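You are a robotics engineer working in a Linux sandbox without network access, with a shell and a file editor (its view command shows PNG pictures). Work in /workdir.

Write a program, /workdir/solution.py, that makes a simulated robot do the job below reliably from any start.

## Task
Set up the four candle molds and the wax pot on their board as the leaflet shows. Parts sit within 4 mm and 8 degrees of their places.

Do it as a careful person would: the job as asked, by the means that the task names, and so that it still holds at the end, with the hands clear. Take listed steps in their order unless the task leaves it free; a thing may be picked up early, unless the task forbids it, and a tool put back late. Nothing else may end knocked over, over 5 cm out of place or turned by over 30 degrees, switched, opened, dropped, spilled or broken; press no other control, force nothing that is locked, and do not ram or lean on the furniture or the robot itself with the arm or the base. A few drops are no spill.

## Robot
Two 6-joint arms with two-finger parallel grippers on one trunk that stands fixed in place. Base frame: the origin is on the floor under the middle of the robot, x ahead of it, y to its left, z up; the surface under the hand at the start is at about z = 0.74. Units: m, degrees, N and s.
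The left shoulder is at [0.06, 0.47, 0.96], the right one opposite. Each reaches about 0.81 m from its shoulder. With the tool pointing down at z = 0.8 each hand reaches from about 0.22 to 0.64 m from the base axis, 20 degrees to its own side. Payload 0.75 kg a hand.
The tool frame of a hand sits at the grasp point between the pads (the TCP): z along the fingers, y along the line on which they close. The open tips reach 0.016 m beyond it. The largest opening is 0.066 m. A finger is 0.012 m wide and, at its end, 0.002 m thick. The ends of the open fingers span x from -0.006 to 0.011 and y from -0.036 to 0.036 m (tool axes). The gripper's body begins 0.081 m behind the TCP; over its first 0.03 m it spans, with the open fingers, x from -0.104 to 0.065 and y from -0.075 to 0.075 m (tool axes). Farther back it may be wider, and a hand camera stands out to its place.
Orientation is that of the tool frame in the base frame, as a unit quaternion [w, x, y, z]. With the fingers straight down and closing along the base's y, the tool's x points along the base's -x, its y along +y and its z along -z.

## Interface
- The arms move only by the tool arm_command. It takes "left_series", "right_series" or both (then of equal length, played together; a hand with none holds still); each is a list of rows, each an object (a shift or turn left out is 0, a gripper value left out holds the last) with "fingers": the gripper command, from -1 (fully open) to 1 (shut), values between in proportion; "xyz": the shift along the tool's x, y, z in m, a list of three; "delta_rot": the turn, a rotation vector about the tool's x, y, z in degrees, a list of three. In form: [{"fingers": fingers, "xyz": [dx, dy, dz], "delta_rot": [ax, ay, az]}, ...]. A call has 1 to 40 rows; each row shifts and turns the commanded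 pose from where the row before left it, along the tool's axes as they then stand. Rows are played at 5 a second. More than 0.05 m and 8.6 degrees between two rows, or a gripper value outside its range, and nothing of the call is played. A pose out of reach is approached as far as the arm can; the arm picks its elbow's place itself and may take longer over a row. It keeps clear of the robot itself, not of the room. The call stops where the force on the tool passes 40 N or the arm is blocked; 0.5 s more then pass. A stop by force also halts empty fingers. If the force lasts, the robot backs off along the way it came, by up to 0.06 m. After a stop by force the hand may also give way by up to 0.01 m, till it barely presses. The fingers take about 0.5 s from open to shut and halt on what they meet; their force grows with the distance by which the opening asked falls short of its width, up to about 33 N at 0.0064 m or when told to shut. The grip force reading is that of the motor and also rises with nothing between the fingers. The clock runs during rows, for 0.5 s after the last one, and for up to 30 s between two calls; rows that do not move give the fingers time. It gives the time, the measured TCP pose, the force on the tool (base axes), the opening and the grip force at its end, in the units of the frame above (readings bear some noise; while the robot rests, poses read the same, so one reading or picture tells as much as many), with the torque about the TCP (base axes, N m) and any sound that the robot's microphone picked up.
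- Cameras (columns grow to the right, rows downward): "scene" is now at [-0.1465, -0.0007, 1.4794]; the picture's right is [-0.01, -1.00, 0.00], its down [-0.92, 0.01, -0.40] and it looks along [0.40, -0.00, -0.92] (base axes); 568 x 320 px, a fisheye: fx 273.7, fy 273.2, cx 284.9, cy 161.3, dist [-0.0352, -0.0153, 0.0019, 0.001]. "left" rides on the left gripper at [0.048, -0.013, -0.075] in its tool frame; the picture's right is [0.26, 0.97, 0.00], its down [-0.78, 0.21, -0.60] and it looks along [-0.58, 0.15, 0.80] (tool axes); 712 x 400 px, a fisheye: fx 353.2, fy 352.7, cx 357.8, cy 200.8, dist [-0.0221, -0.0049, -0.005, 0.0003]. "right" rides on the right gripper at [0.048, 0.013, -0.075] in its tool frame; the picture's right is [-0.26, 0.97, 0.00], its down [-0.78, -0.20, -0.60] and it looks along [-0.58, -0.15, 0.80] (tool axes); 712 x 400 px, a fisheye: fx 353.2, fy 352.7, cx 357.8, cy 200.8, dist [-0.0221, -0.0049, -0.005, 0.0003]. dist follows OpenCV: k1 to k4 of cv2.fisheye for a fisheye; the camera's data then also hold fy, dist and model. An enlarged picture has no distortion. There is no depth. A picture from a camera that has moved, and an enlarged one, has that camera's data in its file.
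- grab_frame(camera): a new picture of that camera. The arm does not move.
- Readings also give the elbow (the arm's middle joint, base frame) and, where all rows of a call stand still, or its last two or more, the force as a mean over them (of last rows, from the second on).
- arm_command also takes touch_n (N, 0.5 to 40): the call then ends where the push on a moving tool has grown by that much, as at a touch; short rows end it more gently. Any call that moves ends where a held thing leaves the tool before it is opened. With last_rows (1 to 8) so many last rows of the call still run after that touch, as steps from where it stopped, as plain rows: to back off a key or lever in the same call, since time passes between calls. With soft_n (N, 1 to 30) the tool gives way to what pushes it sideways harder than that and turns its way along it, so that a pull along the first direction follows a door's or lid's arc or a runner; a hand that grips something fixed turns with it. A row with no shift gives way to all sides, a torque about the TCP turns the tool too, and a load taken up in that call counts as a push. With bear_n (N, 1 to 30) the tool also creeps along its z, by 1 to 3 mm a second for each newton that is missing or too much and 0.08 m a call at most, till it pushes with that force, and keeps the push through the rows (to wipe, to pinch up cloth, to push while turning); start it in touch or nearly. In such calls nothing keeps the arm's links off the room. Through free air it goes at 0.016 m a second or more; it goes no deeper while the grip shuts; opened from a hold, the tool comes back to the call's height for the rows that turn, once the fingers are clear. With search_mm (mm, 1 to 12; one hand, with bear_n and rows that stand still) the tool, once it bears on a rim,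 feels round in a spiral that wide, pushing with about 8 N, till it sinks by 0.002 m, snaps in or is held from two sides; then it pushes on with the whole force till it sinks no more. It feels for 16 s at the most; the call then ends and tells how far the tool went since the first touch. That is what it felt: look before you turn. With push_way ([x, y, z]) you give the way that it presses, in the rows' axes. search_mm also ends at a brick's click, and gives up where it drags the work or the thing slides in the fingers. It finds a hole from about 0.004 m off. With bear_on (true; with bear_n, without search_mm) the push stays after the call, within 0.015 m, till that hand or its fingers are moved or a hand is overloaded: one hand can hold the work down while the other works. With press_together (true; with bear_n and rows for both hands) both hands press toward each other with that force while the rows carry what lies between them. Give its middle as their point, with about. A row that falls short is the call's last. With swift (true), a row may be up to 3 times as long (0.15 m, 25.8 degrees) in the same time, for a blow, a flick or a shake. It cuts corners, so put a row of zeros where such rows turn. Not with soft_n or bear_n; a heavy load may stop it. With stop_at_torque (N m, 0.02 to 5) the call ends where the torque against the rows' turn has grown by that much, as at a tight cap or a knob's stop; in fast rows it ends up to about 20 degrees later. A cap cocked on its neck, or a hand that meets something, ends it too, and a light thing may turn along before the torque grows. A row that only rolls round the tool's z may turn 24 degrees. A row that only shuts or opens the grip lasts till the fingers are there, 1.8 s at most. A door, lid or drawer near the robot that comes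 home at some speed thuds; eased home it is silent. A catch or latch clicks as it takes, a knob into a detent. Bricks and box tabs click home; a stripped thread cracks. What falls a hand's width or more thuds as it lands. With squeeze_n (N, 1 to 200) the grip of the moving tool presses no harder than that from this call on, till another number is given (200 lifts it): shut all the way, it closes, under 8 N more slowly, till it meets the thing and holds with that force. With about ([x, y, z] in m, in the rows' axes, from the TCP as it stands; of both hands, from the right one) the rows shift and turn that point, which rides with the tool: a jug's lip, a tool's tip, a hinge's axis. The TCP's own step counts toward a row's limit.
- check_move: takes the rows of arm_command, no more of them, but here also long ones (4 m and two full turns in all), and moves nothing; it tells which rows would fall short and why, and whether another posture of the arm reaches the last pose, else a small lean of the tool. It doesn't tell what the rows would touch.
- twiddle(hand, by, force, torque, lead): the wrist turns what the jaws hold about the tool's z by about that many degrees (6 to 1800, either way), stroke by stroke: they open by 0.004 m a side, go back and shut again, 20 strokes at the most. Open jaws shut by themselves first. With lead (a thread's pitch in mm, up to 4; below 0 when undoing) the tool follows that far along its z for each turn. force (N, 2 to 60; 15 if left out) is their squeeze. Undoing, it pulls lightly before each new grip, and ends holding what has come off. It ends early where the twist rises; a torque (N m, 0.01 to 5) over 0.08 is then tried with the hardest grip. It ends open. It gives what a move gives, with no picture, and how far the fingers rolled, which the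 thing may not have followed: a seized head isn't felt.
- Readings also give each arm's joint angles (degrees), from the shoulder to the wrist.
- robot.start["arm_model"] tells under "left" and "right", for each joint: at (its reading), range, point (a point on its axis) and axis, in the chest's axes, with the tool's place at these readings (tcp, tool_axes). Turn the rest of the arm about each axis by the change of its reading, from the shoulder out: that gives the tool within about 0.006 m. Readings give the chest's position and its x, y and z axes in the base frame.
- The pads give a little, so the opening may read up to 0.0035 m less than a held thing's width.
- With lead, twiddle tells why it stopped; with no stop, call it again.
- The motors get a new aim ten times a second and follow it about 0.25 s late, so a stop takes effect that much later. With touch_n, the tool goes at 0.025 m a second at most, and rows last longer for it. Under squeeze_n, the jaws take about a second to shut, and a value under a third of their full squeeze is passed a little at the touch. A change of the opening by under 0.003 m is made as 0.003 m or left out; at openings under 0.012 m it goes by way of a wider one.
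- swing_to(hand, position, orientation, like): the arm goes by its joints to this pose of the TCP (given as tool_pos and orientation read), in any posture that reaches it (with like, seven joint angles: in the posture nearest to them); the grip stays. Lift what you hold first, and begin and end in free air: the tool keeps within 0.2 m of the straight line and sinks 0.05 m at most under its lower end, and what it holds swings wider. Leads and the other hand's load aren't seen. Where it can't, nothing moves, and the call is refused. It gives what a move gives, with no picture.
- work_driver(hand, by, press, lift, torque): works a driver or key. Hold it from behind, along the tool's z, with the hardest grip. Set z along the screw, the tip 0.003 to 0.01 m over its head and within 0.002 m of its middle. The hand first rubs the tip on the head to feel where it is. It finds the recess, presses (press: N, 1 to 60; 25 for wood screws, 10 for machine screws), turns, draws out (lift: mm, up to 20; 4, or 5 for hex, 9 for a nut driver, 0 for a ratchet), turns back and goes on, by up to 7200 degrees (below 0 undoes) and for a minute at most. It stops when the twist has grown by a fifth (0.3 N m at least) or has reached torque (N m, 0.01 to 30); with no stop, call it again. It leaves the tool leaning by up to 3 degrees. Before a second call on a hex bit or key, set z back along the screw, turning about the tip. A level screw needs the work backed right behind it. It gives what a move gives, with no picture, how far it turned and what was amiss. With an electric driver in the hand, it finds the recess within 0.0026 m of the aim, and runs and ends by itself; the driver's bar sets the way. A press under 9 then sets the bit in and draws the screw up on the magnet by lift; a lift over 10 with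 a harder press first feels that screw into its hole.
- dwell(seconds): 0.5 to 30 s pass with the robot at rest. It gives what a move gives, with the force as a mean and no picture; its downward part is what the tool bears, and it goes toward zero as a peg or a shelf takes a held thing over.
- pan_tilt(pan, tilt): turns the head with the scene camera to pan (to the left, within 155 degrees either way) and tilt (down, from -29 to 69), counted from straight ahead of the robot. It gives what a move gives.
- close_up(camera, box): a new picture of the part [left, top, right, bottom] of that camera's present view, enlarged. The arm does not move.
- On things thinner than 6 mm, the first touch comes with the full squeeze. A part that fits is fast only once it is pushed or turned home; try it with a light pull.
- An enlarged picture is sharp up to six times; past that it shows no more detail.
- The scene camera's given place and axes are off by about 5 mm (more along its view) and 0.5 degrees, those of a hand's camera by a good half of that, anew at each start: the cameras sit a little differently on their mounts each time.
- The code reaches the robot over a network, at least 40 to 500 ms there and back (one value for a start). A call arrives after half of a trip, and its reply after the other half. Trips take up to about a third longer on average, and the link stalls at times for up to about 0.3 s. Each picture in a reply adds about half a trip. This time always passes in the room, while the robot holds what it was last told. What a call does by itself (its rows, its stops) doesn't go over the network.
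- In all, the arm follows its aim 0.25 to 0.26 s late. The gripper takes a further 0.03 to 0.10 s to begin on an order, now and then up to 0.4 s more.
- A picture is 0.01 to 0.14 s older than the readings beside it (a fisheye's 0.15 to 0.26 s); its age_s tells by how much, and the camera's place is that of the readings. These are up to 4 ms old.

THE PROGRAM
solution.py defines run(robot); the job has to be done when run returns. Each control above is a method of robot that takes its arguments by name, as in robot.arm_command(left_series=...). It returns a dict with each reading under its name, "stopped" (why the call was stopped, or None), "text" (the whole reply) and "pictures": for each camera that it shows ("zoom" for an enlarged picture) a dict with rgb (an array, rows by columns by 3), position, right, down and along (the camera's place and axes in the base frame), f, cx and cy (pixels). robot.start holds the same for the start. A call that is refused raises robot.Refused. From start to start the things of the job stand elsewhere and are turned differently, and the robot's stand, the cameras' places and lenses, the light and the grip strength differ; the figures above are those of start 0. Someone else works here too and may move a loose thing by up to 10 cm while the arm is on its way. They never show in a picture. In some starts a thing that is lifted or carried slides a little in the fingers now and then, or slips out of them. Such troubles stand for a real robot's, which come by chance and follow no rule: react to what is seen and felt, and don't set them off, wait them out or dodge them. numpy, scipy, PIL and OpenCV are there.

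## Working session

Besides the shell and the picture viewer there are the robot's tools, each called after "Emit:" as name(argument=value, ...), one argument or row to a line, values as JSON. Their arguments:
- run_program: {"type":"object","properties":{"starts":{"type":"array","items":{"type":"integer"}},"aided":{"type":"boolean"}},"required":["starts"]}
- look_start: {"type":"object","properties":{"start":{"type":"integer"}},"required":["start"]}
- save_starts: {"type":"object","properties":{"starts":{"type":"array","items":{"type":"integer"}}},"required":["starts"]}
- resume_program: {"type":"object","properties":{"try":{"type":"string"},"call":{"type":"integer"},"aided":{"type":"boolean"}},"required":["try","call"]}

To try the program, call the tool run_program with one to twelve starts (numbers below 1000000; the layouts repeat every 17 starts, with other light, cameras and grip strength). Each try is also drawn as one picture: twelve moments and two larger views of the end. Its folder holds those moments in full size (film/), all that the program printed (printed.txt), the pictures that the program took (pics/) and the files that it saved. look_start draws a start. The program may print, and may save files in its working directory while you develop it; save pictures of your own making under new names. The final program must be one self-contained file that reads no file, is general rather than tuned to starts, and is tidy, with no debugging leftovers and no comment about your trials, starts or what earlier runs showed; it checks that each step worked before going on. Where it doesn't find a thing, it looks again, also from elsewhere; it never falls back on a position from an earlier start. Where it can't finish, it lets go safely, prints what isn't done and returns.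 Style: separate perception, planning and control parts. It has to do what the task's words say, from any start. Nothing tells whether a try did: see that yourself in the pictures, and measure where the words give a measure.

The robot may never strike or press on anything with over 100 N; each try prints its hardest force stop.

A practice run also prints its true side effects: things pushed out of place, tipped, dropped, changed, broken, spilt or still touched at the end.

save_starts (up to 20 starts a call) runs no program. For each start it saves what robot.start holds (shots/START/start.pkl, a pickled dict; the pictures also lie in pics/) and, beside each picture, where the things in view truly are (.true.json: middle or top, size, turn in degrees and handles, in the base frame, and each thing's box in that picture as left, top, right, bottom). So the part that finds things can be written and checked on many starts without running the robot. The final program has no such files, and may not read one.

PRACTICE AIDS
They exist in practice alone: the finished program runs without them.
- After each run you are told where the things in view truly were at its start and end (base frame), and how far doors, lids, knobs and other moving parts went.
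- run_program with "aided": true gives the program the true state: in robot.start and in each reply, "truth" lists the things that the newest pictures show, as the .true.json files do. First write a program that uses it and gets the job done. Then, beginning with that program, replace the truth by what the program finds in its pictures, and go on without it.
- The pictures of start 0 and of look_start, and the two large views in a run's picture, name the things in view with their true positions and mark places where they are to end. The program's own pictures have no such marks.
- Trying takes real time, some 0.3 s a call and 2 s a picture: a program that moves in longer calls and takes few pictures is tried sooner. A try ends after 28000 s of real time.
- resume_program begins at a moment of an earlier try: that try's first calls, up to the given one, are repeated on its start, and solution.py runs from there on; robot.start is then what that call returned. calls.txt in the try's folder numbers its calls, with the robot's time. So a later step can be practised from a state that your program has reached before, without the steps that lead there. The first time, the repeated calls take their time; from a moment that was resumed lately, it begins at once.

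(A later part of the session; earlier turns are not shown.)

```bash
cd /workdir; cat src/32_eyes.py src/40_kin.py
```

```text
# ======================================================================================================================
# Perception: keeping track of the scene
# ======================================================================================================================

INVENTORY = {RACK: 1, BLOCK: 1, POT: 1, SEAL: 1, COLLAR: 1, BRIDGE: 1, SHORT_PIN: 3, BAR: 3, MOLD: 3}
PANEL_FACE = np.array(list(itertools.product((-15, 0, 15), (0,), (80, 90)))) * MM
STRIPS = ((0.16, 0.66), (-0.28, 0.32), (-0.64, -0.14))


class Trouble(Exception):
    """A step didn't work."""


class Scene:
    """What is known of the things on the table."""

    def __init__(self):
        self.board, self.others, self.placed, self.vacated = None, [], {}, []

    def things(self):
        return [self.board, *self.placed.values(), *self.others]

    def loose(self, kind):
        return [thing for thing in self.others if thing.kind is kind]

    def seat(self, place):
        return self.board.pose @ place.seat

    def cloud(self, without=None):
        return np.vstack([thing.skin() for thing in self.things() if thing is not without])


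class Eyes:
    """Takes pictures and brings the scene and the arms' calibrations up to date with them."""

    def __init__(self, link, scene):
        self.link, self.scene, self.head = link, scene, None
        self.lenses = {name: Lens(picture) for name, picture in link.readings["pictures"].items()}

    def view(self, name, camera, points, margin):
        box = self.lenses[name].box_round(carry(inverse(camera.pose), points), margin)
        return View(self.link.call("close_up", camera=name, box=box)["pictures"]["zoom"])

    def survey(self):
        """Finds, from the head, the board and everything that isn't in its place yet."""
        if self.head is None:
            self.link.call("pan_tilt", pan=0, tilt=50)
            self.head = Body(camera_pose(self.link.call("grab_frame", camera="scene")["pictures"]["scene"]))
        views = [self.view("scene", self.head, np.array(list(itertools.product((0.24, 0.78), ys, (0.74, 0.8)))), 0)
                 for ys in STRIPS]
        self.find_board(views)
        scene = self.scene
        scene.others = [self.find_leaflet(views[1])]
        for kind, count in INVENTORY.items():
            count -= sum(part.kind is kind for part in scene.placed.values())
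            found = search(views, self.head, kind, count, scene.things()) if count else {}
            scene.others += [thing for thing, merit in found.items() if merit > 0.3]
            if kind is RACK or kind is BLOCK:
                scene.others += self.find_in_holder(views, scene.others[-1])

    def find_board(self, views):
        scene = self.scene
        board = next(iter(search(views[1:2], self.head, BOARD, 1, [])))
        doubts = {board: sliding(board, 20, 5)}
        if scene.board is None:
            doubts[self.head] = Doubt(self.head, self.head.pose, spread((4, 4, 7), 0.5))
        fit([Sighting(view, self.head, board) for view in views], doubts, (4 * MM, 2 * MM, 1 * MM))
        if scene.board is None:
            scene.board = board

    def find_leaflet(self, view):
        leaflet = Thing(LEAFLET, upright(0.76, 0, TABLE_Z))
        sighting = Sighting(view, self.head, leaflet)
        leaflet.pose = sighting.sweep(leaflet.pose, spread((160, 250, 0), (0, 0, 30)), 10 * MM) @ leaflet.pose
        fit([sighting], {leaflet: sliding(leaflet, 20, 5)}, (10 * MM, 5 * MM, 3 * MM))
        return leaflet

    def find_in_holder(self, views, holder):
        """The long pin in its block, or the panels in the rack, of which the narrow ones are the dark ones."""
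        if holder.kind is BLOCK:
            found = [Thing(LONG_PIN, raised(holder.pose, 4 * MM))]
        else:
            slots = sorted((holder.pose @ pose((0, y * MM, 4 * MM)) for y in RACK_SLOTS),
                           key=lambda slot: self.brightness(views, carry(slot, PANEL_FACE)))
            found = [Thing(kind, slot) for kind, slot in zip([NARROW_PANEL] * 2 + [WIDE_PANEL] * 2, slots)]
        for part in found:
            sightings = [Sighting(view, self.head, part, [holder, *found]) for view in views]
            fit(sightings, {part: sliding(part, 2, 1, 1)}, (3 * MM, 2 * MM, 1 * MM))
        return found

    def brightness(self, views, points):
        seen = carry(inverse(self.head.pose), points)
        view = max(views, key=lambda view: view.contains(seen).sum())
        return np.median(sample(view.rgb, view.project(seen)[None]).mean(axis=2))

    def find_mount(self, arm):
        """Measures where the hand's camera sits, from how it sees the open fingers."""
        camera, fingers = Body(arm.mount), Body(np.eye(4), finger_edges(WIDEST))
        sighting = Sighting(self.view(arm.side, camera, fingers.shape.points[::8] * (1, 0.5, 1), 200), camera, fingers)
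        doubts = {camera: Doubt(camera, camera.pose, spread(3, 0.3))}
        camera.pose = inverse(sighting.sweep(np.eye(4), spread(9, 0), 1 * MM)) @ camera.pose
        fit([sighting], doubts, (1 * MM, 0.5 * MM, 0.3 * MM))
        if sighting.support() < 0.8:
            raise Trouble(f"the {arm.side} camera doesn't see its fingers")
        arm.mount = camera.pose

    def hand_view(self, arm, points, margin):
        """The hand's camera, its picture of the points, and all that may hide something in it."""
        camera, tool = Body(arm.tool() @ arm.mount), inverse(arm.mount)
        blockers = [thing for thing in self.scene.things() if thing is not arm.load]
        blockers.append(Rider(camera, tool, fingers_shape(round(arm.width(), 3))))
        return camera, self.view(arm.side, camera, points, margin), blockers

    def calibrate(self, arm):
        """Learns from a look at the board how far the arm's readings are off; tells whether the board was seen."""
        board = self.scene.board
        camera, view, blockers = self.hand_view(arm, carry(board.pose, board.shape.points[::20]), 200)
        sighting = Sighting(view, camera, board, blockers)
        doubt = arm.calibration.deviations(arm.angles())
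        turn = np.clip(3 * np.linalg.norm(doubt[3:]) / DEG, 2.5, 9)
        for about_camera, ranges, stride in ((True, spread(0, turn), 3 * MM), (False, spread((9, 9, 12), (2, 2, 1)), 3 * MM),
                                             (False, spread((3, 3, 4), 0.7), 1 * MM)):
            pivot = camera.pose if about_camera else pose(carry(board.pose, sighting.points.mean(axis=0)))
            camera.pose = inverse(sighting.sweep(pivot, ranges, stride)) @ camera.pose
            sighting.pick_edges()
        covariance = fit([sighting], {camera: Doubt(camera, camera.pose, spread(15, 4))},
                         (3 * MM, 2 * MM, 1.2 * MM, 0.7 * MM, 0.4 * MM))[camera]
        seen = sighting.support() > 0.7
        if seen:
            to_tool = step_transfer(inverse(arm.mount))
            arm.calibration.learn(arm.angles(), camera.pose @ inverse(arm.mount), to_tool @ covariance @ to_tool.T)
        return seen

    def find_part(self, arm, part, tilt):
        """Finds a part near its known pose, from the hand that is to take it."""
        camera, view, blockers = self.hand_view(arm, part.corners(), 60)
        sighting = Sighting(view, camera, part, blockers)
        doubts = {camera: Doubt(camera, arm.tool(), spread(1.5, 0.3)), part: sliding(part, 8, 8, tilt)}
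        turn = 9 if part.kind.folds else 0
        for ranges, stride in ((spread((14, 14, 4), (0, 0, turn)), 2 * MM), (spread((2, 2, 3), (0, 0, turn / 3)), 0.7 * MM)):
            part.pose = sighting.sweep(pose(part.pose[:3, 3]), ranges, stride) @ part.pose
            sighting.pick_edges()
        fit([sighting], doubts)
        if sighting.support() < 0.4:
            raise Trouble(f"the {part.kind.name} isn't where it was")
        arm.correct(camera.pose @ inverse(arm.mount))

    def find_load(self, arm, camera, view, blockers):
        """Finds how the part sits in the fingers: as it was taken hold of, unless it has plainly slid."""
        load, tool, trials = arm.load, arm.tool(), []
        sighting, tips = Sighting(view, camera, load, blockers), tool @ pose(FINGER_TIP)
        for play, reach in ((spread((0.7, 0.3, 0.7), (0.8, 3, 1)), spread((1.5, 0.6, 0.7), (0.8, 3, 1))),
                            (spread((3, 0.3, 4), (0.8, 8, 1)), spread((5, 0, 9), (0, 15, 0)))):
            load.pose = tool @ arm.first_hold
            doubts = {load: Doubt(load, tips, play)}
            load.pose = tool @ arm.hold
            for share, stride in ((1, reach.max() / 200), (0.25, 0.5 * MM)):
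                sighting.pick_edges()
                load.pose = sighting.sweep(tips, share * reach, max(stride, 0.5 * MM)) @ load.pose
            fit([sighting], doubts, (1 * MM, 0.6 * MM, 0.35 * MM))
            trials.append((sighting.support(), inverse(tool) @ load.pose))
        slid = trials[1][0] > trials[0][0] + 0.12
        support, hold = trials[slid]
        if support < 0.35:
            arm.carry_load()
            raise Trouble(f"the {load.kind.name} isn't in the hand as it should be")
        arm.hold, arm.first_hold = hold, hold if slid else arm.first_hold
        arm.carry_load()

    def check_load(self, arm):
        self.find_load(arm, *self.hand_view(arm, arm.load.corners(), 50))

    def watch(self, arm, spot, parts, free=False):
        """Finds where the hand is beside the board, how some parts stand on it round a spot, and how a free load is held."""
        points = np.vstack([spot + np.array(list(itertools.product((-0.06, 0.06), (-0.06, 0.06), (0,)))),
                            *(part.corners() for part in [*parts, arm.load] if part)])
        camera, view, blockers = self.hand_view(arm, points, 25)
        if arm.load:
            if free:
                self.find_load(arm, camera, view, blockers)
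            blockers.append(Rider(camera, inverse(arm.mount) @ arm.hold, arm.load.shape))
        sightings = [Sighting(view, camera, thing, blockers) for thing in (self.scene.board, *parts)]
        doubts = {camera: Doubt(camera, arm.tool(), spread(1.2, 0.2)), **{part: sliding(part, 1, 2, 1) for part in parts}}
        if len(sightings[0].points) > 60:
            camera.pose = inverse(sightings[0].sweep(pose(spot), spread((3, 3, 2), (0, 0, 0.5)), 0.8 * MM)) @ camera.pose
        fit(sightings, doubts, (1.2 * MM, 0.7 * MM, 0.4 * MM))
        supports = [sighting.support() for sighting in sightings]
        if len(sightings[0].points) > 60 and max(supports) < 0.35:
            raise Trouble("the board isn't where it was")
        arm.correct(camera.pose @ inverse(arm.mount))
        return supports[1:]
# ======================================================================================================================
# Kinematics
# ======================================================================================================================


def tool_pose(reply, side):
    w, x, y, z = reply[side + "_orientation"]
    return pose(reply[side + "_tool_pos"], Rotation.from_quat([x, y, z, w]).as_matrix())


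class Chain:
    """The joints of one arm. Angles are in radians and leave out the joint that is locked."""

    def __init__(self, start, side):
        model = start["arm_model"][side]
        chest = pose(start["chest position"], np.array(start["chest axes"]).T)
        self.moving = [i for i, (low, high) in enumerate(model["range"]) if high > low]
        self.rest = np.array(model["at"])[self.moving] * DEG
        self.low, self.high = np.array(model["range"])[self.moving].T * DEG
        self.points = carry(chest, np.array(model["point"])[self.moving])
        self.axes = unit(np.array(model["axis"])[self.moving] @ chest[:3, :3].T)
        self.tool = chest @ pose(model["tcp"], Rotation.from_matrix(np.array(model["tool_axes"]).T).as_matrix())
        self.measure_links()

    def links(self, angles):
        """The tool's pose, and the joints' points and axes, at these angles."""
        frame, points, axes = np.eye(4), np.empty((6, 3)), np.empty((6, 3))
        for i, (point, axis, change) in enumerate(zip(self.points, self.axes, angles - self.rest)):
            points[i], axes[i] = frame[:3, :3] @ point + frame[:3, 3], frame[:3, :3] @ axis
            turn = rotation(axis * change)
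            frame = frame @ pose(point - turn @ point, turn)
        return frame @ self.tool, points, axes

    def forward(self, angles):
        return self.links(angles)[0]

    def jacobian(self, angles):
        """The tool's pose, and how it shifts and turns in the base's axes with each joint."""
        tool, points, axes = self.links(angles)
        return tool, np.hstack([np.cross(axes, tool[:3, 3] - points), axes]).T

    def measure_links(self):
        """Finds the measures that the closed-form inverse needs, from the posture with a level forearm."""
        tool, points, axes = self.links(np.array([0, 0, 90, 0, 90, 0]) * DEG)
        self.shoulder, self.upper_arm = points[1], (points[2] - points[1])[[0, 2]]
        self.forearm, self.hand = np.linalg.norm(points[4] - points[2]), np.linalg.norm(tool[:3, 3] - points[4])
        self.signs = np.sign(axes[np.arange(6), [2, 1, 1, 0, 1, 2]]) * (1, 1, 1, 1, 1, -1)

    def solve(self, tools):
        """Joint angles, with the elbow up and the wrist bent down, for one or many poses; NaN if out of reach."""
        wrist = tools[..., :3, 3] - self.hand * tools[..., :3, 2] - self.shoulder
        out, up = np.hypot(wrist[..., 0], wrist[..., 1]), wrist[..., 2]
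        span, upper = np.hypot(out, up), np.linalg.norm(self.upper_arm)
        opening = (upper ** 2 + span ** 2 - self.forearm ** 2) / (2 * upper * span)
        rise = np.arctan2(up, out) + np.arccos(np.where(np.abs(opening) < 1, opening, np.nan))
        pan = np.arctan2(wrist[..., 1], wrist[..., 0])
        lift = np.arctan2(self.upper_arm[1], self.upper_arm[0]) - rise
        pitch = np.arctan2(upper * np.sin(rise) - up, out - upper * np.cos(rise))
        along = np.stack([np.cos(pan) * np.cos(pitch), np.sin(pan) * np.cos(pitch), -np.sin(pitch)], axis=-1)
        side = np.stack([-np.sin(pan), np.cos(pan), 0 * pan], axis=-1)
        seen = np.stack([along, side, np.cross(along, side)], axis=-2) @ tools[..., :3, :3]
        roll = np.arctan2(seen[..., 1, 2], -seen[..., 2, 2])
        bend = np.arccos(np.clip(seen[..., 0, 2], -1, 1))
        spin = np.arctan2(seen[..., 0, 1], -seen[..., 0, 0])
        return np.stack([pan, lift, pitch - lift + np.pi / 2, roll, bend, spin], axis=-1) * self.signs

    def weight_torques(self, angles):
        """The torque of the arm's own weight about each joint."""
        tool, points, axes = self.links(angles)
        ends = np.vstack([points[1:], tool[:3, 3]])
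        centres = ends[:-1] + np.array([0.75, 0.5, 0.5, 0.4, 0.0])[:, None] * np.diff(ends, axis=0)
        centres[-1] = carry(tool, (-0.005, 0, -0.115))
        forces = np.outer((0.8, 0.32, 0.41, 0.12, 0.6), (0, 0, -9.81))
        return np.array([axes[i] @ np.cross(centres - points[i], forces)[max(0, i - 1):].sum(axis=0) for i in range(6)])


class Calibration:
    """Where a hand truly is at given joint readings, as learned from pictures.

    The readings are taken to be off by a shift of the base, an offset of each joint and a small step of the tool.
    """
    DEVIATIONS = np.r_[[8 * MM] * 3, [2 * DEG] * 6, spread(0.7, 0.3)]
    UNEXPLAINED = np.diag(spread(0.5, 0.12) ** 2)

    def __init__(self, chain):
        self.chain, self.errors, self.samples = chain, np.zeros(15), []
        self.covariance = np.diag(self.DEVIATIONS ** 2)

    def forward(self, angles):
        return shifted(nudged(self.chain.forward(angles + self.errors[3:9]), self.errors[9:]), self.errors[:3])

    def solve(self, tools):
        step = inverse(nudged(np.eye(4), self.errors[9:]))
        return self.chain.solve(pose(-self.errors[:3]) @ tools @ step) - self.errors[3:9]

    def slopes(self, angles):
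        """How the tool steps with each of the errors."""
        tool, jacobian = self.chain.jacobian(angles + self.errors[3:9])
        into_tool = np.kron(np.eye(2), tool[:3, :3].T)
        return np.c_[into_tool[:, :3], into_tool @ jacobian, np.eye(6)]

    def deviations(self, angles):
        """How far the tool may be from where it is reckoned to be."""
        slopes = self.slopes(angles)
        return np.sqrt(np.diag(slopes @ self.covariance @ slopes.T + self.UNEXPLAINED))

    def learn(self, angles, seen, covariance):
        """Takes in that the tool was seen at a pose while its joints read these angles."""
        self.samples.append((angles, seen, np.linalg.inv(covariance + self.UNEXPLAINED)))
        for _ in range(3):
            known, pull = np.diag(self.DEVIATIONS ** -2.0), -self.errors * self.DEVIATIONS ** -2.0
            for angles, seen, weight in self.samples:
                slopes = self.slopes(angles)
                known = known + slopes.T @ weight @ slopes
                pull = pull + slopes.T @ weight @ step_between(self.forward(angles), seen)
            self.covariance = np.linalg.inv(known)
            self.errors = self.errors + self.covariance @ pull
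```

```bash
cd /workdir; cat src/50_plan.py
```

```text
# ======================================================================================================================
# Planning
# ======================================================================================================================

STAND_OFF = 40 * MM
HOVER = 14 * MM
LIFT = 35 * MM


def backed(tool, distance):
    return tool @ pose((0, 0, -distance))


def posture_cost(angles):
    """How awkward postures are; infinite where they are out of reach or too near a limit."""
    _, lift, elbow, roll, bend, spin = np.moveaxis(angles / DEG, -1, 0)
    allowed = ((np.abs(lift) < 67) & (elbow > 21) & (elbow < 160) & (np.abs(roll) < 130) & (bend > 25) & (bend < 120)
               & (np.abs(spin) < 165))
    strains = ((45 - elbow) / 12, (elbow - 130) / 15, (bend - 100) / 10, (50 - bend) / 12, np.abs(roll) / 60,
               (np.abs(spin) - 110) / 35)
    return np.where(allowed, sum(np.maximum(strain, 0) ** 2 for strain in strains), np.inf)


def clearance(tool, width, cloud):
    """How far a hand stays from the points of a cloud; below zero if it would touch them or the table."""
    hand = hand_shape(round(width, 3))
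    if carry(tool, hand.corners)[:, 2].min() < TABLE_Z:
        return -1.0
    points = carry(inverse(tool), cloud)
    points = points[(np.abs(points - (-0.02, 0, -0.11)) < (0.13, 0.12, 0.17)).all(axis=1)]
    return hand.distance(points).min(initial=0.04)


def blind_cost(kind, grip):
    """How badly the hand's camera sees the foot of a part that is held so."""
    x, _, z = inverse(grip.tool)[:3, 3] - (0.048, 0, -0.075)
    angle = np.arctan2(-x, z) / DEG
    return (max(0, 10 - angle) / 4) ** 2 + (max(0, angle - 24) / 6) ** 2 * (kind.shape.size[2] > 0.06)


@dataclass(eq=False)
class Stance:
    """An arm that holds a part at a pose with a grip."""
    arm: "Arm"
    grip: Grip
    where: np.ndarray
    cost: float

    def tool(self):
        return self.where @ self.grip.tool


@dataclass(eq=False)
class Plan:
    """How a part is taken and put down; with a meeting, which stances pass it from hand to hand in between."""
    take: Stance
    put: Stance
    meeting: tuple = ()
    arrives: bool = True


class Stances:
    """The ways in which an arm can hold a part at a pose, or one that looks alike, and lift it by some height."""

    def __init__(self, arm, kind, where, lift, cloud, extras=0.0):
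        self.arm, self.kind, self.cloud, self.poses, self.lift, self.best = arm, kind, cloud, kind.alike(where), lift, {}
        tools = self.poses[None] @ np.array([grip.tool for grip in kind.grips])[:, None]
        costs = [posture_cost(arm.calibration.solve(at)) for at in (tools, raised(tools, lift), backed(tools, STAND_OFF))]
        leans = np.arccos(np.clip(-tools[..., 2, 2], -1, 1))
        self.costs = np.mean(costs, axis=0) + (leans / (25 * DEG)) ** 2 + np.reshape(extras, (-1, 1))
        self.bounds = self.costs.min(axis=1)

    def with_grip(self, index):
        """The best stance with one of the kind's grips that keeps the hand clear of other things."""
        if index not in self.best:
            grip = self.kind.grips[index]
            best = Stance(self.arm, grip, None, np.inf)
            for i in np.argsort(self.costs[index]):
                if self.costs[index, i] >= best.cost:
                    break
                tool = self.poses[i] @ grip.tool
                gap = min(clearance(tool, grip.opening, self.cloud), clearance(tool, grip.width, self.cloud),
                          clearance(backed(tool, STAND_OFF), grip.opening, self.cloud) - 6 * MM)
                cost = self.costs[index, i] + (max(0, 12 * MM - gap) / (4 * MM)) ** 2
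                if gap > 1.5 * MM and cost < best.cost:
                    best = Stance(self.arm, grip, self.poses[i], cost)
            self.best[index] = best
        return self.best[index]

    def all(self):
        return sorted((stance for stance in map(self.with_grip, range(len(self.bounds))) if stance.cost < np.inf),
                      key=lambda stance: stance.cost + stance.grip.cost)


def same_grip(takes, puts):
    """The cheapest cost and pair of stances of one arm that share a grip."""
    best = np.inf, None, None
    bounds = takes.bounds + puts.bounds + [grip.cost for grip in takes.kind.grips]
    for index in np.argsort(bounds):
        if bounds[index] >= best[0]:
            break
        take, put = takes.with_grip(index), puts.with_grip(index)
        best = min(best, (take.cost + put.cost + take.grip.cost, take, put), key=lambda option: option[0])
    return best


class Planner:
    def __init__(self, scene, arms):
        self.scene, self.arms = scene, arms

    def next_place(self, places):
        """The open place of the leaflet's earliest unfinished step that lies farthest off, or None."""
        still_open = [place for place in places if place not in self.scene.placed]
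        return max((place for place in still_open if place.kind is still_open[0].kind),
                   key=lambda place: round(self.scene.seat(place)[0, 3] / 0.03), default=None)

    def part_for(self, place, places):
        """Of the loose parts of a kind, the one that stands as far left among them as the place among the open ones."""
        parts = sorted(self.scene.loose(place.kind), key=lambda part: part.pose[1, 3])
        if not parts:
            raise Trouble(f"no {place.kind.name} is to be seen")
        others = [other for other in places if other.kind is place.kind and other not in self.scene.placed]
        rank = sum(self.scene.seat(other)[1, 3] < self.scene.seat(place)[1, 3] - 0.01 for other in others)
        return parts[min(rank, len(parts) - 1)]

    def plan(self, part, place):
        kind, cloud = part.kind, self.scene.cloud(without=part)
        blind = [blind_cost(kind, grip) for grip in kind.grips]
        takes = [Stances(arm, kind, part.pose, LIFT, cloud) for arm in self.arms]
        puts = [Stances(arm, kind, self.scene.seat(place), max(place.gates) + HOVER, cloud, blind) for arm in self.arms]
        cost, take, put = min(map(same_grip, takes, puts), key=lambda option: option[0])
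        options = [(cost, Plan(take, put))]
        if cost > 14:
            options.append(self.by_table(part, takes, puts, cloud) if kind.stands else self.by_air(kind, takes, puts))
        cost, plan = min(options, key=lambda option: option[0])
        if cost == np.inf:
            raise Trouble(f"no hand can bring the {kind.name} to its place")
        return plan

    def by_table(self, part, takes, puts, cloud):
        """The cost of moving a part by way of a free spot on the table, and the plan for getting it there."""
        kind, best = part.kind, (np.inf, None)
        standing = np.array([thing.pose[:2, 3] for thing in self.scene.things()] + self.scene.vacated)
        table = ConvexHull(standing).equations
        spots = np.array(list(itertools.product(np.arange(0.26, 0.7, 0.015), np.arange(-0.2, 0.21, 0.015))))
        spots = spots[(spots @ table[:, :2].T + table[:, 2] < 0).all(axis=1)]
        room = KDTree(cloud[:, :2]).query(spots)[0] - np.linalg.norm(kind.shape.corners[:, :2], axis=1).max()
        awkward = sum(np.linalg.norm(spots - arm.chain.shoulder[:2], axis=1) ** 2 for arm in self.arms)
        awkward = np.where(room > 8 * MM, awkward + 3 * np.maximum(0, 0.03 - room), np.inf)
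        for _ in range(6):
            if awkward.min(initial=np.inf) == np.inf:
                break
            spot = spots[awkward.argmin()]
            awkward[np.linalg.norm(spots - spot, axis=1) < 0.05] = np.inf
            for yaw in np.arange(0, 360 / kind.folds, 30) * DEG if kind.folds else (0,):
                there = [Stances(arm, kind, upright(*spot, TABLE_Z, yaw), LIFT, cloud) for arm in self.arms]
                cost, take, put = min(map(same_grip, takes, there), key=lambda option: option[0])
                cost += 6 + min(same_grip(*pair)[0] for pair in zip(there, puts)) if cost < best[0] else np.inf
                if cost < best[0]:
                    best = cost, Plan(take, put, arrives=False)
        return best

    def by_air(self, kind, takes, puts):
        """The cost and plan of passing a part from one hand to the other."""
        pairs = [(take.cost + take.grip.cost + put.cost + put.grip.cost + 10, take, put)
                 for first, second in zip(takes, puts[::-1]) for take, put in itertools.product(first.all(), second.all())]
        best = np.inf, None
        for cost, take, put in sorted(pairs, key=lambda pair: pair[0]):
            if cost >= best[0]:
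                break
            for turn in kind.alike(np.eye(4))[::1 if kind.folds else 4]:
                if hands_apart(take.grip, put.grip, turn):
                    extra, where = meeting_pose(take, put, turn)
                    if cost + extra < best[0]:
                        meeting = Stance(take.arm, take.grip, where, 0), Stance(put.arm, put.grip, where @ turn, 0)
                        best = cost + extra, Plan(take, put, meeting)
        return best

    def route(self, arm, goal, others=()):
        """The sections of a path in joint angles to the goal's, as low as it can be while it clears all things."""
        start = arm.angles()
        cloud = np.vstack([self.scene.cloud(without=arm.load), *others])
        lowest = min(arm.tool(angles)[2, 3] for angles in (start, goal))
        best = -np.inf, None
        for level in lowest + np.arange(0, 0.3, 0.03):
            up, down = climb(arm, start, level), climb(arm, goal, level)
            across = np.linspace(up[-1], down[-1], int(np.abs(down[-1] - up[-1]).max() / (2 * DEG)) + 2)
            gap = np.inf
            for angles in across:
                gap = min(gap, loaded_clearance(arm, angles, cloud))
                if gap <= best[0]:
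                    break
            if gap > best[0]:
                best = gap, (up[1:], across[1:], down[-2::-1])
            if gap > 22 * MM:
                break
        return best[1]

    def calibration_posture(self, arm, tried):
        """A posture for seeing the board from well above it, about which the arm's calibration knows least."""
        board, cloud, options = self.scene.board, self.scene.cloud(), []
        for along, yaw, tilt, roll, height in itertools.product((-0.14, 0, 0.12), range(-135, 136, 45), (-25, 0, 25),
                                                                (-20, 0, 20), (0.17, 0.22)):
            tool = pose(turn=(0, 0, yaw * DEG)) @ DOWN @ pose(turn=(roll * DEG, tilt * DEG, 0))
            sight = tool[:3, :3] @ (-0.3, 0, 0.95)
            eye = carry(board.pose, (along, 0, BOARD_TOP * MM)) + sight * height / sight[2]
            tool[:3, 3] = eye - tool[:3, :3] @ arm.mount[:3, 3]
            angles = arm.calibration.solve(tool)
            if posture_cost(angles) < 3 and all(np.abs(angles - other).max() > 10 * DEG for other in tried):
                doubt = np.linalg.norm(arm.calibration.deviations(angles) / spread(1, 0.3))
                options.append((doubt if tried else -abs(tilt) - abs(roll) - abs(yaw) / 3 + 1000 * height, angles))
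        for _, angles in sorted(options, key=lambda option: -option[0]):
            if clearance(raised(arm.tool(angles), -20 * MM), WIDEST, cloud) > 30 * MM:
                return angles
        raise Trouble(f"the {arm.side} hand can't get a view of the board")


def hands_apart(giving, taking, turn):
    """Whether two hands have room on a part, the taker's grip being turned about the part's axis."""
    relative = inverse(giving.tool) @ turn @ taking.tool
    giver, taker = hand_shape(round(giving.opening, 3)), hand_shape(round(taking.opening, 3))
    return (relative[2, 2] < np.cos(45 * DEG) and giver.distance(carry(relative, taker.skin)).min() > 7 * MM
            and taker.distance(carry(inverse(relative), giver.skin)).min() > 7 * MM)


MEETING_POSES = np.array([pose((x, y, z), (0, 0, yaw * DEG)) @ pose(turn=(0, tilt * DEG, 0)) for x, y, z, yaw, tilt in
                          itertools.product((0.33, 0.4), (-0.08, 0, 0.08), (0.9,), range(0, 360, 20), (-20, 0, 20))])


def meeting_pose(take, put, turn):
    """The cost and pose of a part in the air at which both arms hold it most easily, each from its own side."""
    costs, sides = 0, 0
    for arm, grip in ((take.arm, take.grip.tool), (put.arm, turn @ put.grip.tool)):
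        tools = MEETING_POSES @ grip
        costs = costs + sum(posture_cost(arm.calibration.solve(at)) for at in (tools, backed(tools, 2 * STAND_OFF))) / 2
        sides = sides + backed(tools, arm.chain.hand)[:, 1, 3] * np.sign(arm.chain.shoulder[1])
    costs = np.where(sides > 0.15, costs, np.inf) + (1 - MEETING_POSES[:, 2, 2]) * 10
    return costs.min(), MEETING_POSES[costs.argmin()]


def climb(arm, angles, level):
    """Joint angles on the way up to a height of the tool: straight up as far as the arm reaches, then by its shoulder."""
    tool, path = arm.tool(angles), [angles]
    rise = max(0.0, level - tool[2, 3])
    for height in np.linspace(0, rise, int(np.ceil(rise / 0.02 - 1e-6)) + 1)[1:]:
        straight = arm.angles_for(raised(tool, height))
        if posture_cost(straight) == np.inf:
            swing = (level - arm.tool(path[-1])[2, 3]) / np.linalg.norm(tool[:2, 3] - arm.chain.shoulder[:2])
            return np.array(path + [path[-1] - (0, swing, 0, 0, 0, 0)])
        path.append(straight)


def loaded_clearance(arm, angles, cloud):
    """How far the hand and its load stay from the points of a cloud and from the table."""
    tool = arm.tool(angles)
    gap = min(clearance(tool, max(arm.width(), arm.opening), cloud), tool[2, 3] - TABLE_Z - 0.02)
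    if arm.load:
        load = Thing(arm.load.kind, tool @ arm.hold)
        near = cloud[(np.abs(cloud - load.middle()) < 0.1).all(axis=1)]
        gap = min(gap, load.distance(near).min(initial=1), load.corners()[:, 2].min() - TABLE_Z)
    return gap
```

```bash
cd /workdir; cat src/60_control.py src/70_job.py
```

```text
# ======================================================================================================================
# Control
# ======================================================================================================================


class Link:
    """The robot, with its newest readings."""

    def __init__(self, robot):
        self.robot, self.readings, self.Refused = robot, dict(robot.start), robot.Refused

    def call(self, name, **arguments):
        reply = getattr(self.robot, name)(**arguments)
        self.readings.update(reply)
        return reply


class Arm:
    """Moves a soft arm to given joint readings by aiming past its sag and friction, and works its fingers."""
    SOFTNESS = np.array([0.13, 0.132, 0.15, 0.6, 0.5, 0.5]) * DEG       # per newton metre
    FRICTION = np.array([0.12, 0.1, 0.1, 0.13, 0.18, 0.2]) * DEG
    LOADED_FRICTION = np.array([0, 0.1, 0.085, 0.1, 0.1, 0]) * DEG      # per newton metre
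    SLIGHTEST = np.array([0.015, 0.02, 0.03, 0.05, 0.05, 0.1]) * DEG

    def __init__(self, link, side):
        self.link, self.side, self.chain = link, side, Chain(link.readings, side)
        self.mount = inverse(tool_pose(link.readings, side)) @ camera_pose(link.readings["pictures"][side])
        self.calibration, self.correction = Calibration(self.chain), np.eye(4)
        self.aim, self.trim, self.opening = None, np.zeros(6), WIDEST
        self.load = self.grip = self.hold = self.first_hold = None

    def angles(self):
        return self.chain.solve(tool_pose(self.link.readings, self.side))

    def width(self):
        return max(0.0, self.link.readings[self.side + "_width"])

    def tool(self, angles=None):
        """Where the tool truly is, now or at some joint readings."""
        return self.correction @ self.calibration.forward(self.angles() if angles is None else angles)

    def angles_for(self, tool):
        return self.calibration.solve(inverse(self.correction) @ tool)

    def correct(self, tool):
        """Takes in where a picture shows the tool to be; this holds for postures near the present one."""
        self.correction = tool @ inverse(self.calibration.forward(self.angles()))
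        self.carry_load()

    def carry_load(self):
        if self.load:
            self.load.pose = self.tool() @ self.hold

    def aim_for(self, angles, heading):
        """The pose to command so that the joints come to these angles, each moving up, down or not at all."""
        torques = self.chain.weight_torques(angles)
        lead = heading * (self.FRICTION + self.LOADED_FRICTION * np.abs(torques))
        return self.chain.forward(angles - self.SOFTNESS * torques + lead + self.trim)

    def command(self, rows):
        for first in range(0, len(rows), 40):
            reply = self.link.call("arm_command", **{self.side + "_series": rows[first:first + 40]})
            self.carry_load()
            if reply["stopped"]:
                self.aim = None
                raise Trouble(f"the {self.side} arm was stopped: {reply['stopped']}")

    def take_aim(self):
        """Sets the commanded pose, which no reading tells, to a known one where the arm is."""
        aim = self.aim_for(self.angles(), np.zeros(6))
        position, (x, y, z, w) = aim[:3, 3].round(3), Rotation.from_matrix(aim[:3, :3]).as_quat().round(3).tolist()
        self.link.call("swing_to", hand=self.side, position=position.tolist(), orientation=[w, x, y, z],
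                       like=self.link.readings[self.side + "_joint angles"])
        self.aim = pose(position, Rotation.from_quat([x, y, z, w]).as_matrix())

    def play(self, aims):
        """Commands the poses one after another, in steps that are rounded as the robot takes them."""
        if self.aim is None:
            self.take_aim()
        rows = []
        for aim in aims:
            for left in range(int(max(np.divide(apart(self.aim, aim), (0.049, 8.5 * DEG)))) + 1, 0, -1):
                step = step_between(self.aim, aim) / left
                shift, turn = step[:3].round(4), (step[3:] / DEG).round(2)
                rows.append({"xyz": shift.tolist(), "delta_rot": turn.tolist()})
                self.aim = nudged(self.aim, np.r_[shift, turn * DEG])
        self.command(rows)

    def eased(self, knots, pace):
        """Joint angles for the rows of a move through the knots that starts and ends gently."""
        tools = [self.chain.forward(angles) for angles in knots]
        lengths = np.cumsum([0] + [max(*np.divide(apart(*pair), (0.034, 7 * DEG)), 1e-6) for pair in zip(tools, tools[1:])])
        times = np.linspace(0, 1, int(1.5 * lengths[-1] / pace) + 2)[1:]
        return np.transpose([np.interp(times ** 2 * (3 - 2 * times) * lengths[-1], lengths, joint) for joint in knots.T])

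    def follow(self, sections, pace=1.0, free=True):
        """Moves through sections of joint angles. In free air it learns from how far each joint ends off."""
        path = [self.angles()]
        for section in sections:
            if len(section):
                path.extend(self.eased(np.vstack([path[-1], section]), pace))
        headings, reached = np.zeros((len(path), 6)), path[0]
        for i, angles in enumerate(path[1:], 1):
            moves = np.abs(angles - reached) > self.SLIGHTEST
            headings[i], reached = np.where(moves, np.sign(angles - reached), headings[i - 1]), np.where(moves, angles, reached)
        aims = [self.aim_for(angles, heading) for angles, heading in zip(path[1:], headings[1:])]
        self.play(aims + aims[-1:] * 2 + [self.aim_for(path[-1], np.zeros(6))])
        if free:
            short = np.clip(path[-1] - self.angles(), -0.4 * DEG, 0.4 * DEG)
            self.trim = np.clip(self.trim + 0.3 * short, -0.5 * DEG, 0.5 * DEG)

    def move(self, tool, pace=0.5, free=True):
        """Moves the tool on a straight line."""
        start = self.tool()
        step = step_between(start, tool)
        shares = np.linspace(0, 1, int(np.linalg.norm(step[:3]) / 0.01) + 2)[1:]
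        path = np.array([self.angles_for(nudged(start, step * share)) for share in shares])
        if not (np.isfinite(path).all() and (path > self.chain.low).all() and (path < self.chain.high).all()):
            raise Trouble(f"the {self.side} arm doesn't reach there")
        self.follow([path], pace, free)

    def miss(self, tool, point):
        """How far the hand is from a pose, mainly by the level distance at a point of the tool's frame."""
        now = self.tool()
        return np.linalg.norm(np.r_[(carry(now, point) - carry(tool, point)) * (1, 1, 0.4), 0.02 * apart(now, tool)[1]])

    def settle(self, tool, point, tolerance, free=True):
        for _ in range(6):
            if self.miss(tool, point) > tolerance:
                self.move(tool, free=free)

    def set_fingers(self, opening):
        if opening != self.opening:
            self.opening = opening
            self.command([{"fingers": 1 - 2 * opening / WIDEST}])
# ======================================================================================================================
# The job
# ======================================================================================================================

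PARKED = np.array([-21, -18.5, 115.5, 0, 83, -21]) * DEG
TRIED_OFFSETS = np.array([(0, 0, 0), (0, 0, 0), (1, 1, 0), (-1, -1, 0), (1, -1, 0), (-1, 1, 0)]) * MM


class Job:
    def __init__(self, robot):
        self.link, self.scene, self.places = Link(robot), Scene(), leaflet_steps()
        self.arms = [Arm(self.link, side) for side in ("left", "right")]
        self.eyes, self.planner = Eyes(self.link, self.scene), Planner(self.scene, self.arms)

    def run(self):
        for arm in self.arms:
            arm.follow([np.linspace(arm.angles(), PARKED, 30)[1:]])
            self.eyes.find_mount(arm)
        self.eyes.survey()
        self.scene.vacated = [thing.pose[:2, 3] for thing in self.scene.things()]
        for arm in self.arms[::-1]:
            self.calibrate(arm)
        self.work()

    def work(self):
        while place := self.planner.next_place(self.places):
            self.fill(place)
        for arm in self.arms:
            self.park(arm)

    def travel(self, arm, angles, others=()):
        arm.follow(self.planner.route(arm, angles, others), 0.6 if arm.load else 1.0)

    def park(self, arm):
        if np.abs(arm.angles() - PARKED).max() > 5 * DEG:
            self.travel(arm, PARKED)

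    def go(self, arm, tool, others=()):
        """Brings a hand to a pose over the top of everything, with the other hand out of the way unless it is given."""
        for other in self.arms:
            if other is not arm and not others:
                self.park(other)
        arm.correction = np.eye(4)
        angles = arm.angles_for(tool)
        if not np.isfinite(angles).all():
            raise Trouble(f"the {arm.side} arm doesn't reach there")
        self.travel(arm, angles, others)

    def calibrate(self, arm):
        tried = []
        while len(arm.calibration.samples) < 5:
            if len(tried) == 10:
                raise Trouble(f"the {arm.side} camera doesn't find the board")
            tried.append(self.planner.calibration_posture(arm, tried))
            self.go(arm, arm.tool(tried[-1]))
            self.eyes.calibrate(arm)

    def fill(self, place):
        while place not in self.scene.placed:
            part = self.planner.part_for(place, self.places)
            plan = self.planner.plan(part, place)
            self.take(plan.take, part)
            if plan.meeting:
                self.hand_over(*plan.meeting)
            if plan.arrives:
                self.insert(plan.put, place)
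            else:
                self.set_aside(plan.put)

    def close_on(self, arm, grip, part):
        """Goes in from the stand-off and shuts the fingers on the part."""
        tool = part.pose @ grip.tool
        arm.settle(backed(tool, STAND_OFF / 2), FINGER_TIP, 1.2 * MM)
        arm.move(tool, 0.3)
        arm.settle(tool, FINGER_TIP, 0.8 * MM)
        arm.set_fingers(0.0)
        if not -4.5 * MM < arm.width() - grip.width < 2.5 * MM:
            raise Trouble(f"the fingers missed the {part.kind.name}")
        tips = pose(FINGER_TIP)
        off = step_between(tips, inverse(arm.tool()) @ part.pose @ grip.tool @ tips) * (1, 0, 1, 0, 1, 0)
        arm.load, arm.grip = part, grip
        arm.hold = arm.first_hold = nudged(tips, off) @ inverse(grip.tool @ tips)

    def take(self, stance, part):
        arm, part.pose = stance.arm, stance.where
        arm.set_fingers(stance.grip.opening)
        self.go(arm, backed(stance.tool(), STAND_OFF))
        self.eyes.find_part(arm, part, 0.05 if part.kind.stands else 1.5)
        self.close_on(arm, stance.grip, part)
        arm.move(raised(arm.tool(), LIFT), 0.25, free=False)
        self.eyes.check_load(arm)

    def let_go(self, arm, grip):
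        arm.load = None
        arm.set_fingers(grip.opening)
        arm.move(backed(arm.tool(), STAND_OFF), 0.4)

    def hand_over(self, giving, taking):
        giver, taker, part = giving.arm, taking.arm, giving.arm.load
        self.go(giver, giving.where @ inverse(giver.hold))
        self.eyes.check_load(giver)
        part.pose = part.pose @ inverse(giving.where) @ taking.where
        giver.hold = giver.first_hold = inverse(giver.tool()) @ part.pose
        taker.set_fingers(taking.grip.opening)
        self.go(taker, backed(part.pose @ taking.grip.tool, STAND_OFF),
                [carry(giver.tool(), hand_shape(round(giving.grip.opening, 3)).skin)])
        self.eyes.find_part(taker, part, 1.5)
        self.close_on(taker, taking.grip, part)
        self.let_go(giver, giving.grip)
        giver.move(backed(giver.tool(), STAND_OFF))
        self.travel(giver, PARKED, [carry(taker.tool(), hand_shape(round(taking.grip.opening, 3)).skin)])
        self.eyes.check_load(taker)

    def set_aside(self, stance):
        arm = stance.arm
        self.go(arm, raised(stance.where, HOVER) @ inverse(arm.hold))
        self.eyes.check_load(arm)
        self.lower(arm, raised(stance.where, -3 * MM), 6 * MM)
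        arm.load.pose = upright(*arm.load.pose[:2, 3], TABLE_Z, yaw_of(arm.load.pose))
        self.let_go(arm, stance.grip)

    def lower(self, arm, goal, stride):
        """Lowers the load to a pose in strides, till it gets there or is held up; tells how far above it stays."""
        top = arm.load.pose[2, 3] - goal[2, 3]
        for height in np.linspace(top, 0, int(max(top, 0) / stride) + 2)[1:]:
            arm.move(raised(goal, height) @ inverse(arm.hold), 0.2, free=False)
            if arm.load.pose[2, 3] - goal[2, 3] > height + 3.5 * MM:
                break
        return arm.load.pose[2, 3] - goal[2, 3]

    def aim_at(self, place, seat, guides):
        """The seat, moved sideways as far as the guiding parts are off their own places."""
        offsets = [np.zeros(3)] * (not guides)
        for guide in guides:
            top = (0, 0, guide.kind.shape.size[2])
            offsets.append(carry(self.scene.placed[guide].pose, top) - carry(self.scene.seat(guide), top))
        return shifted(seat, np.mean(offsets, axis=0) * (1, 1, 0))

    def line_up(self, arm, place, seat, gate, offset):
        """Brings the load's foot just above a gate, and gives the seat as it has to be aimed for there."""
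        guides, free = [self.scene.placed[guide] for guide in place.gates[gate]], gate == max(place.gates)
        for _ in range(3):
            self.eyes.watch(arm, raised(seat, gate)[:3, 3], guides, free)
            goal = shifted(self.aim_at(place, seat, place.gates[gate]), offset)
            tool, foot = raised(goal, gate + 3 * MM) @ inverse(arm.hold), arm.hold[:3, 3]
            near = arm.miss(tool, foot) < 2.5 * MM or not free
            arm.settle(tool, foot, (0.7 if near else 1.5) * MM, free)
            if near:
                break
        return goal

    def enter(self, arm, place, seat, gate):
        """Passes the load's foot through a gate, trying a little to each side where it lands on the rim."""
        for offset in TRIED_OFFSETS:
            goal = self.line_up(arm, place, seat, gate, offset)
            for depth in (5 * MM, 8 * MM):
                depth = min(depth, gate + 2 * MM)
                if depth - self.lower(arm, raised(goal, gate - depth), 10 * MM) > 3 * MM:
                    return goal
            arm.move(raised(goal, gate + 4 * MM) @ inverse(arm.hold), free=False)
        raise Trouble(f"the {place.kind.name} doesn't go in")

    def insert(self, stance, place):
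        arm, seat, part = stance.arm, stance.where, stance.arm.load
        gates = sorted(place.gates, reverse=True)
        self.go(arm, raised(seat, gates[0] + HOVER) @ inverse(arm.hold))
        for gate, below in zip(gates, gates[1:] + [None]):
            goal = self.enter(arm, place, seat, gate)
            self.lower(arm, raised(goal if below else seat, below + 3 * MM if below else -2.5 * MM), 12 * MM)
        self.eyes.watch(arm, seat[:3, 3], [])
        self.let_go(arm, stance.grip)
        part.pose = seat
        self.eyes.watch(arm, seat[:3, 3], [part])
        self.scene.others.remove(part)
        self.scene.placed[place] = part


def run(robot):
    Job(robot).run()
```

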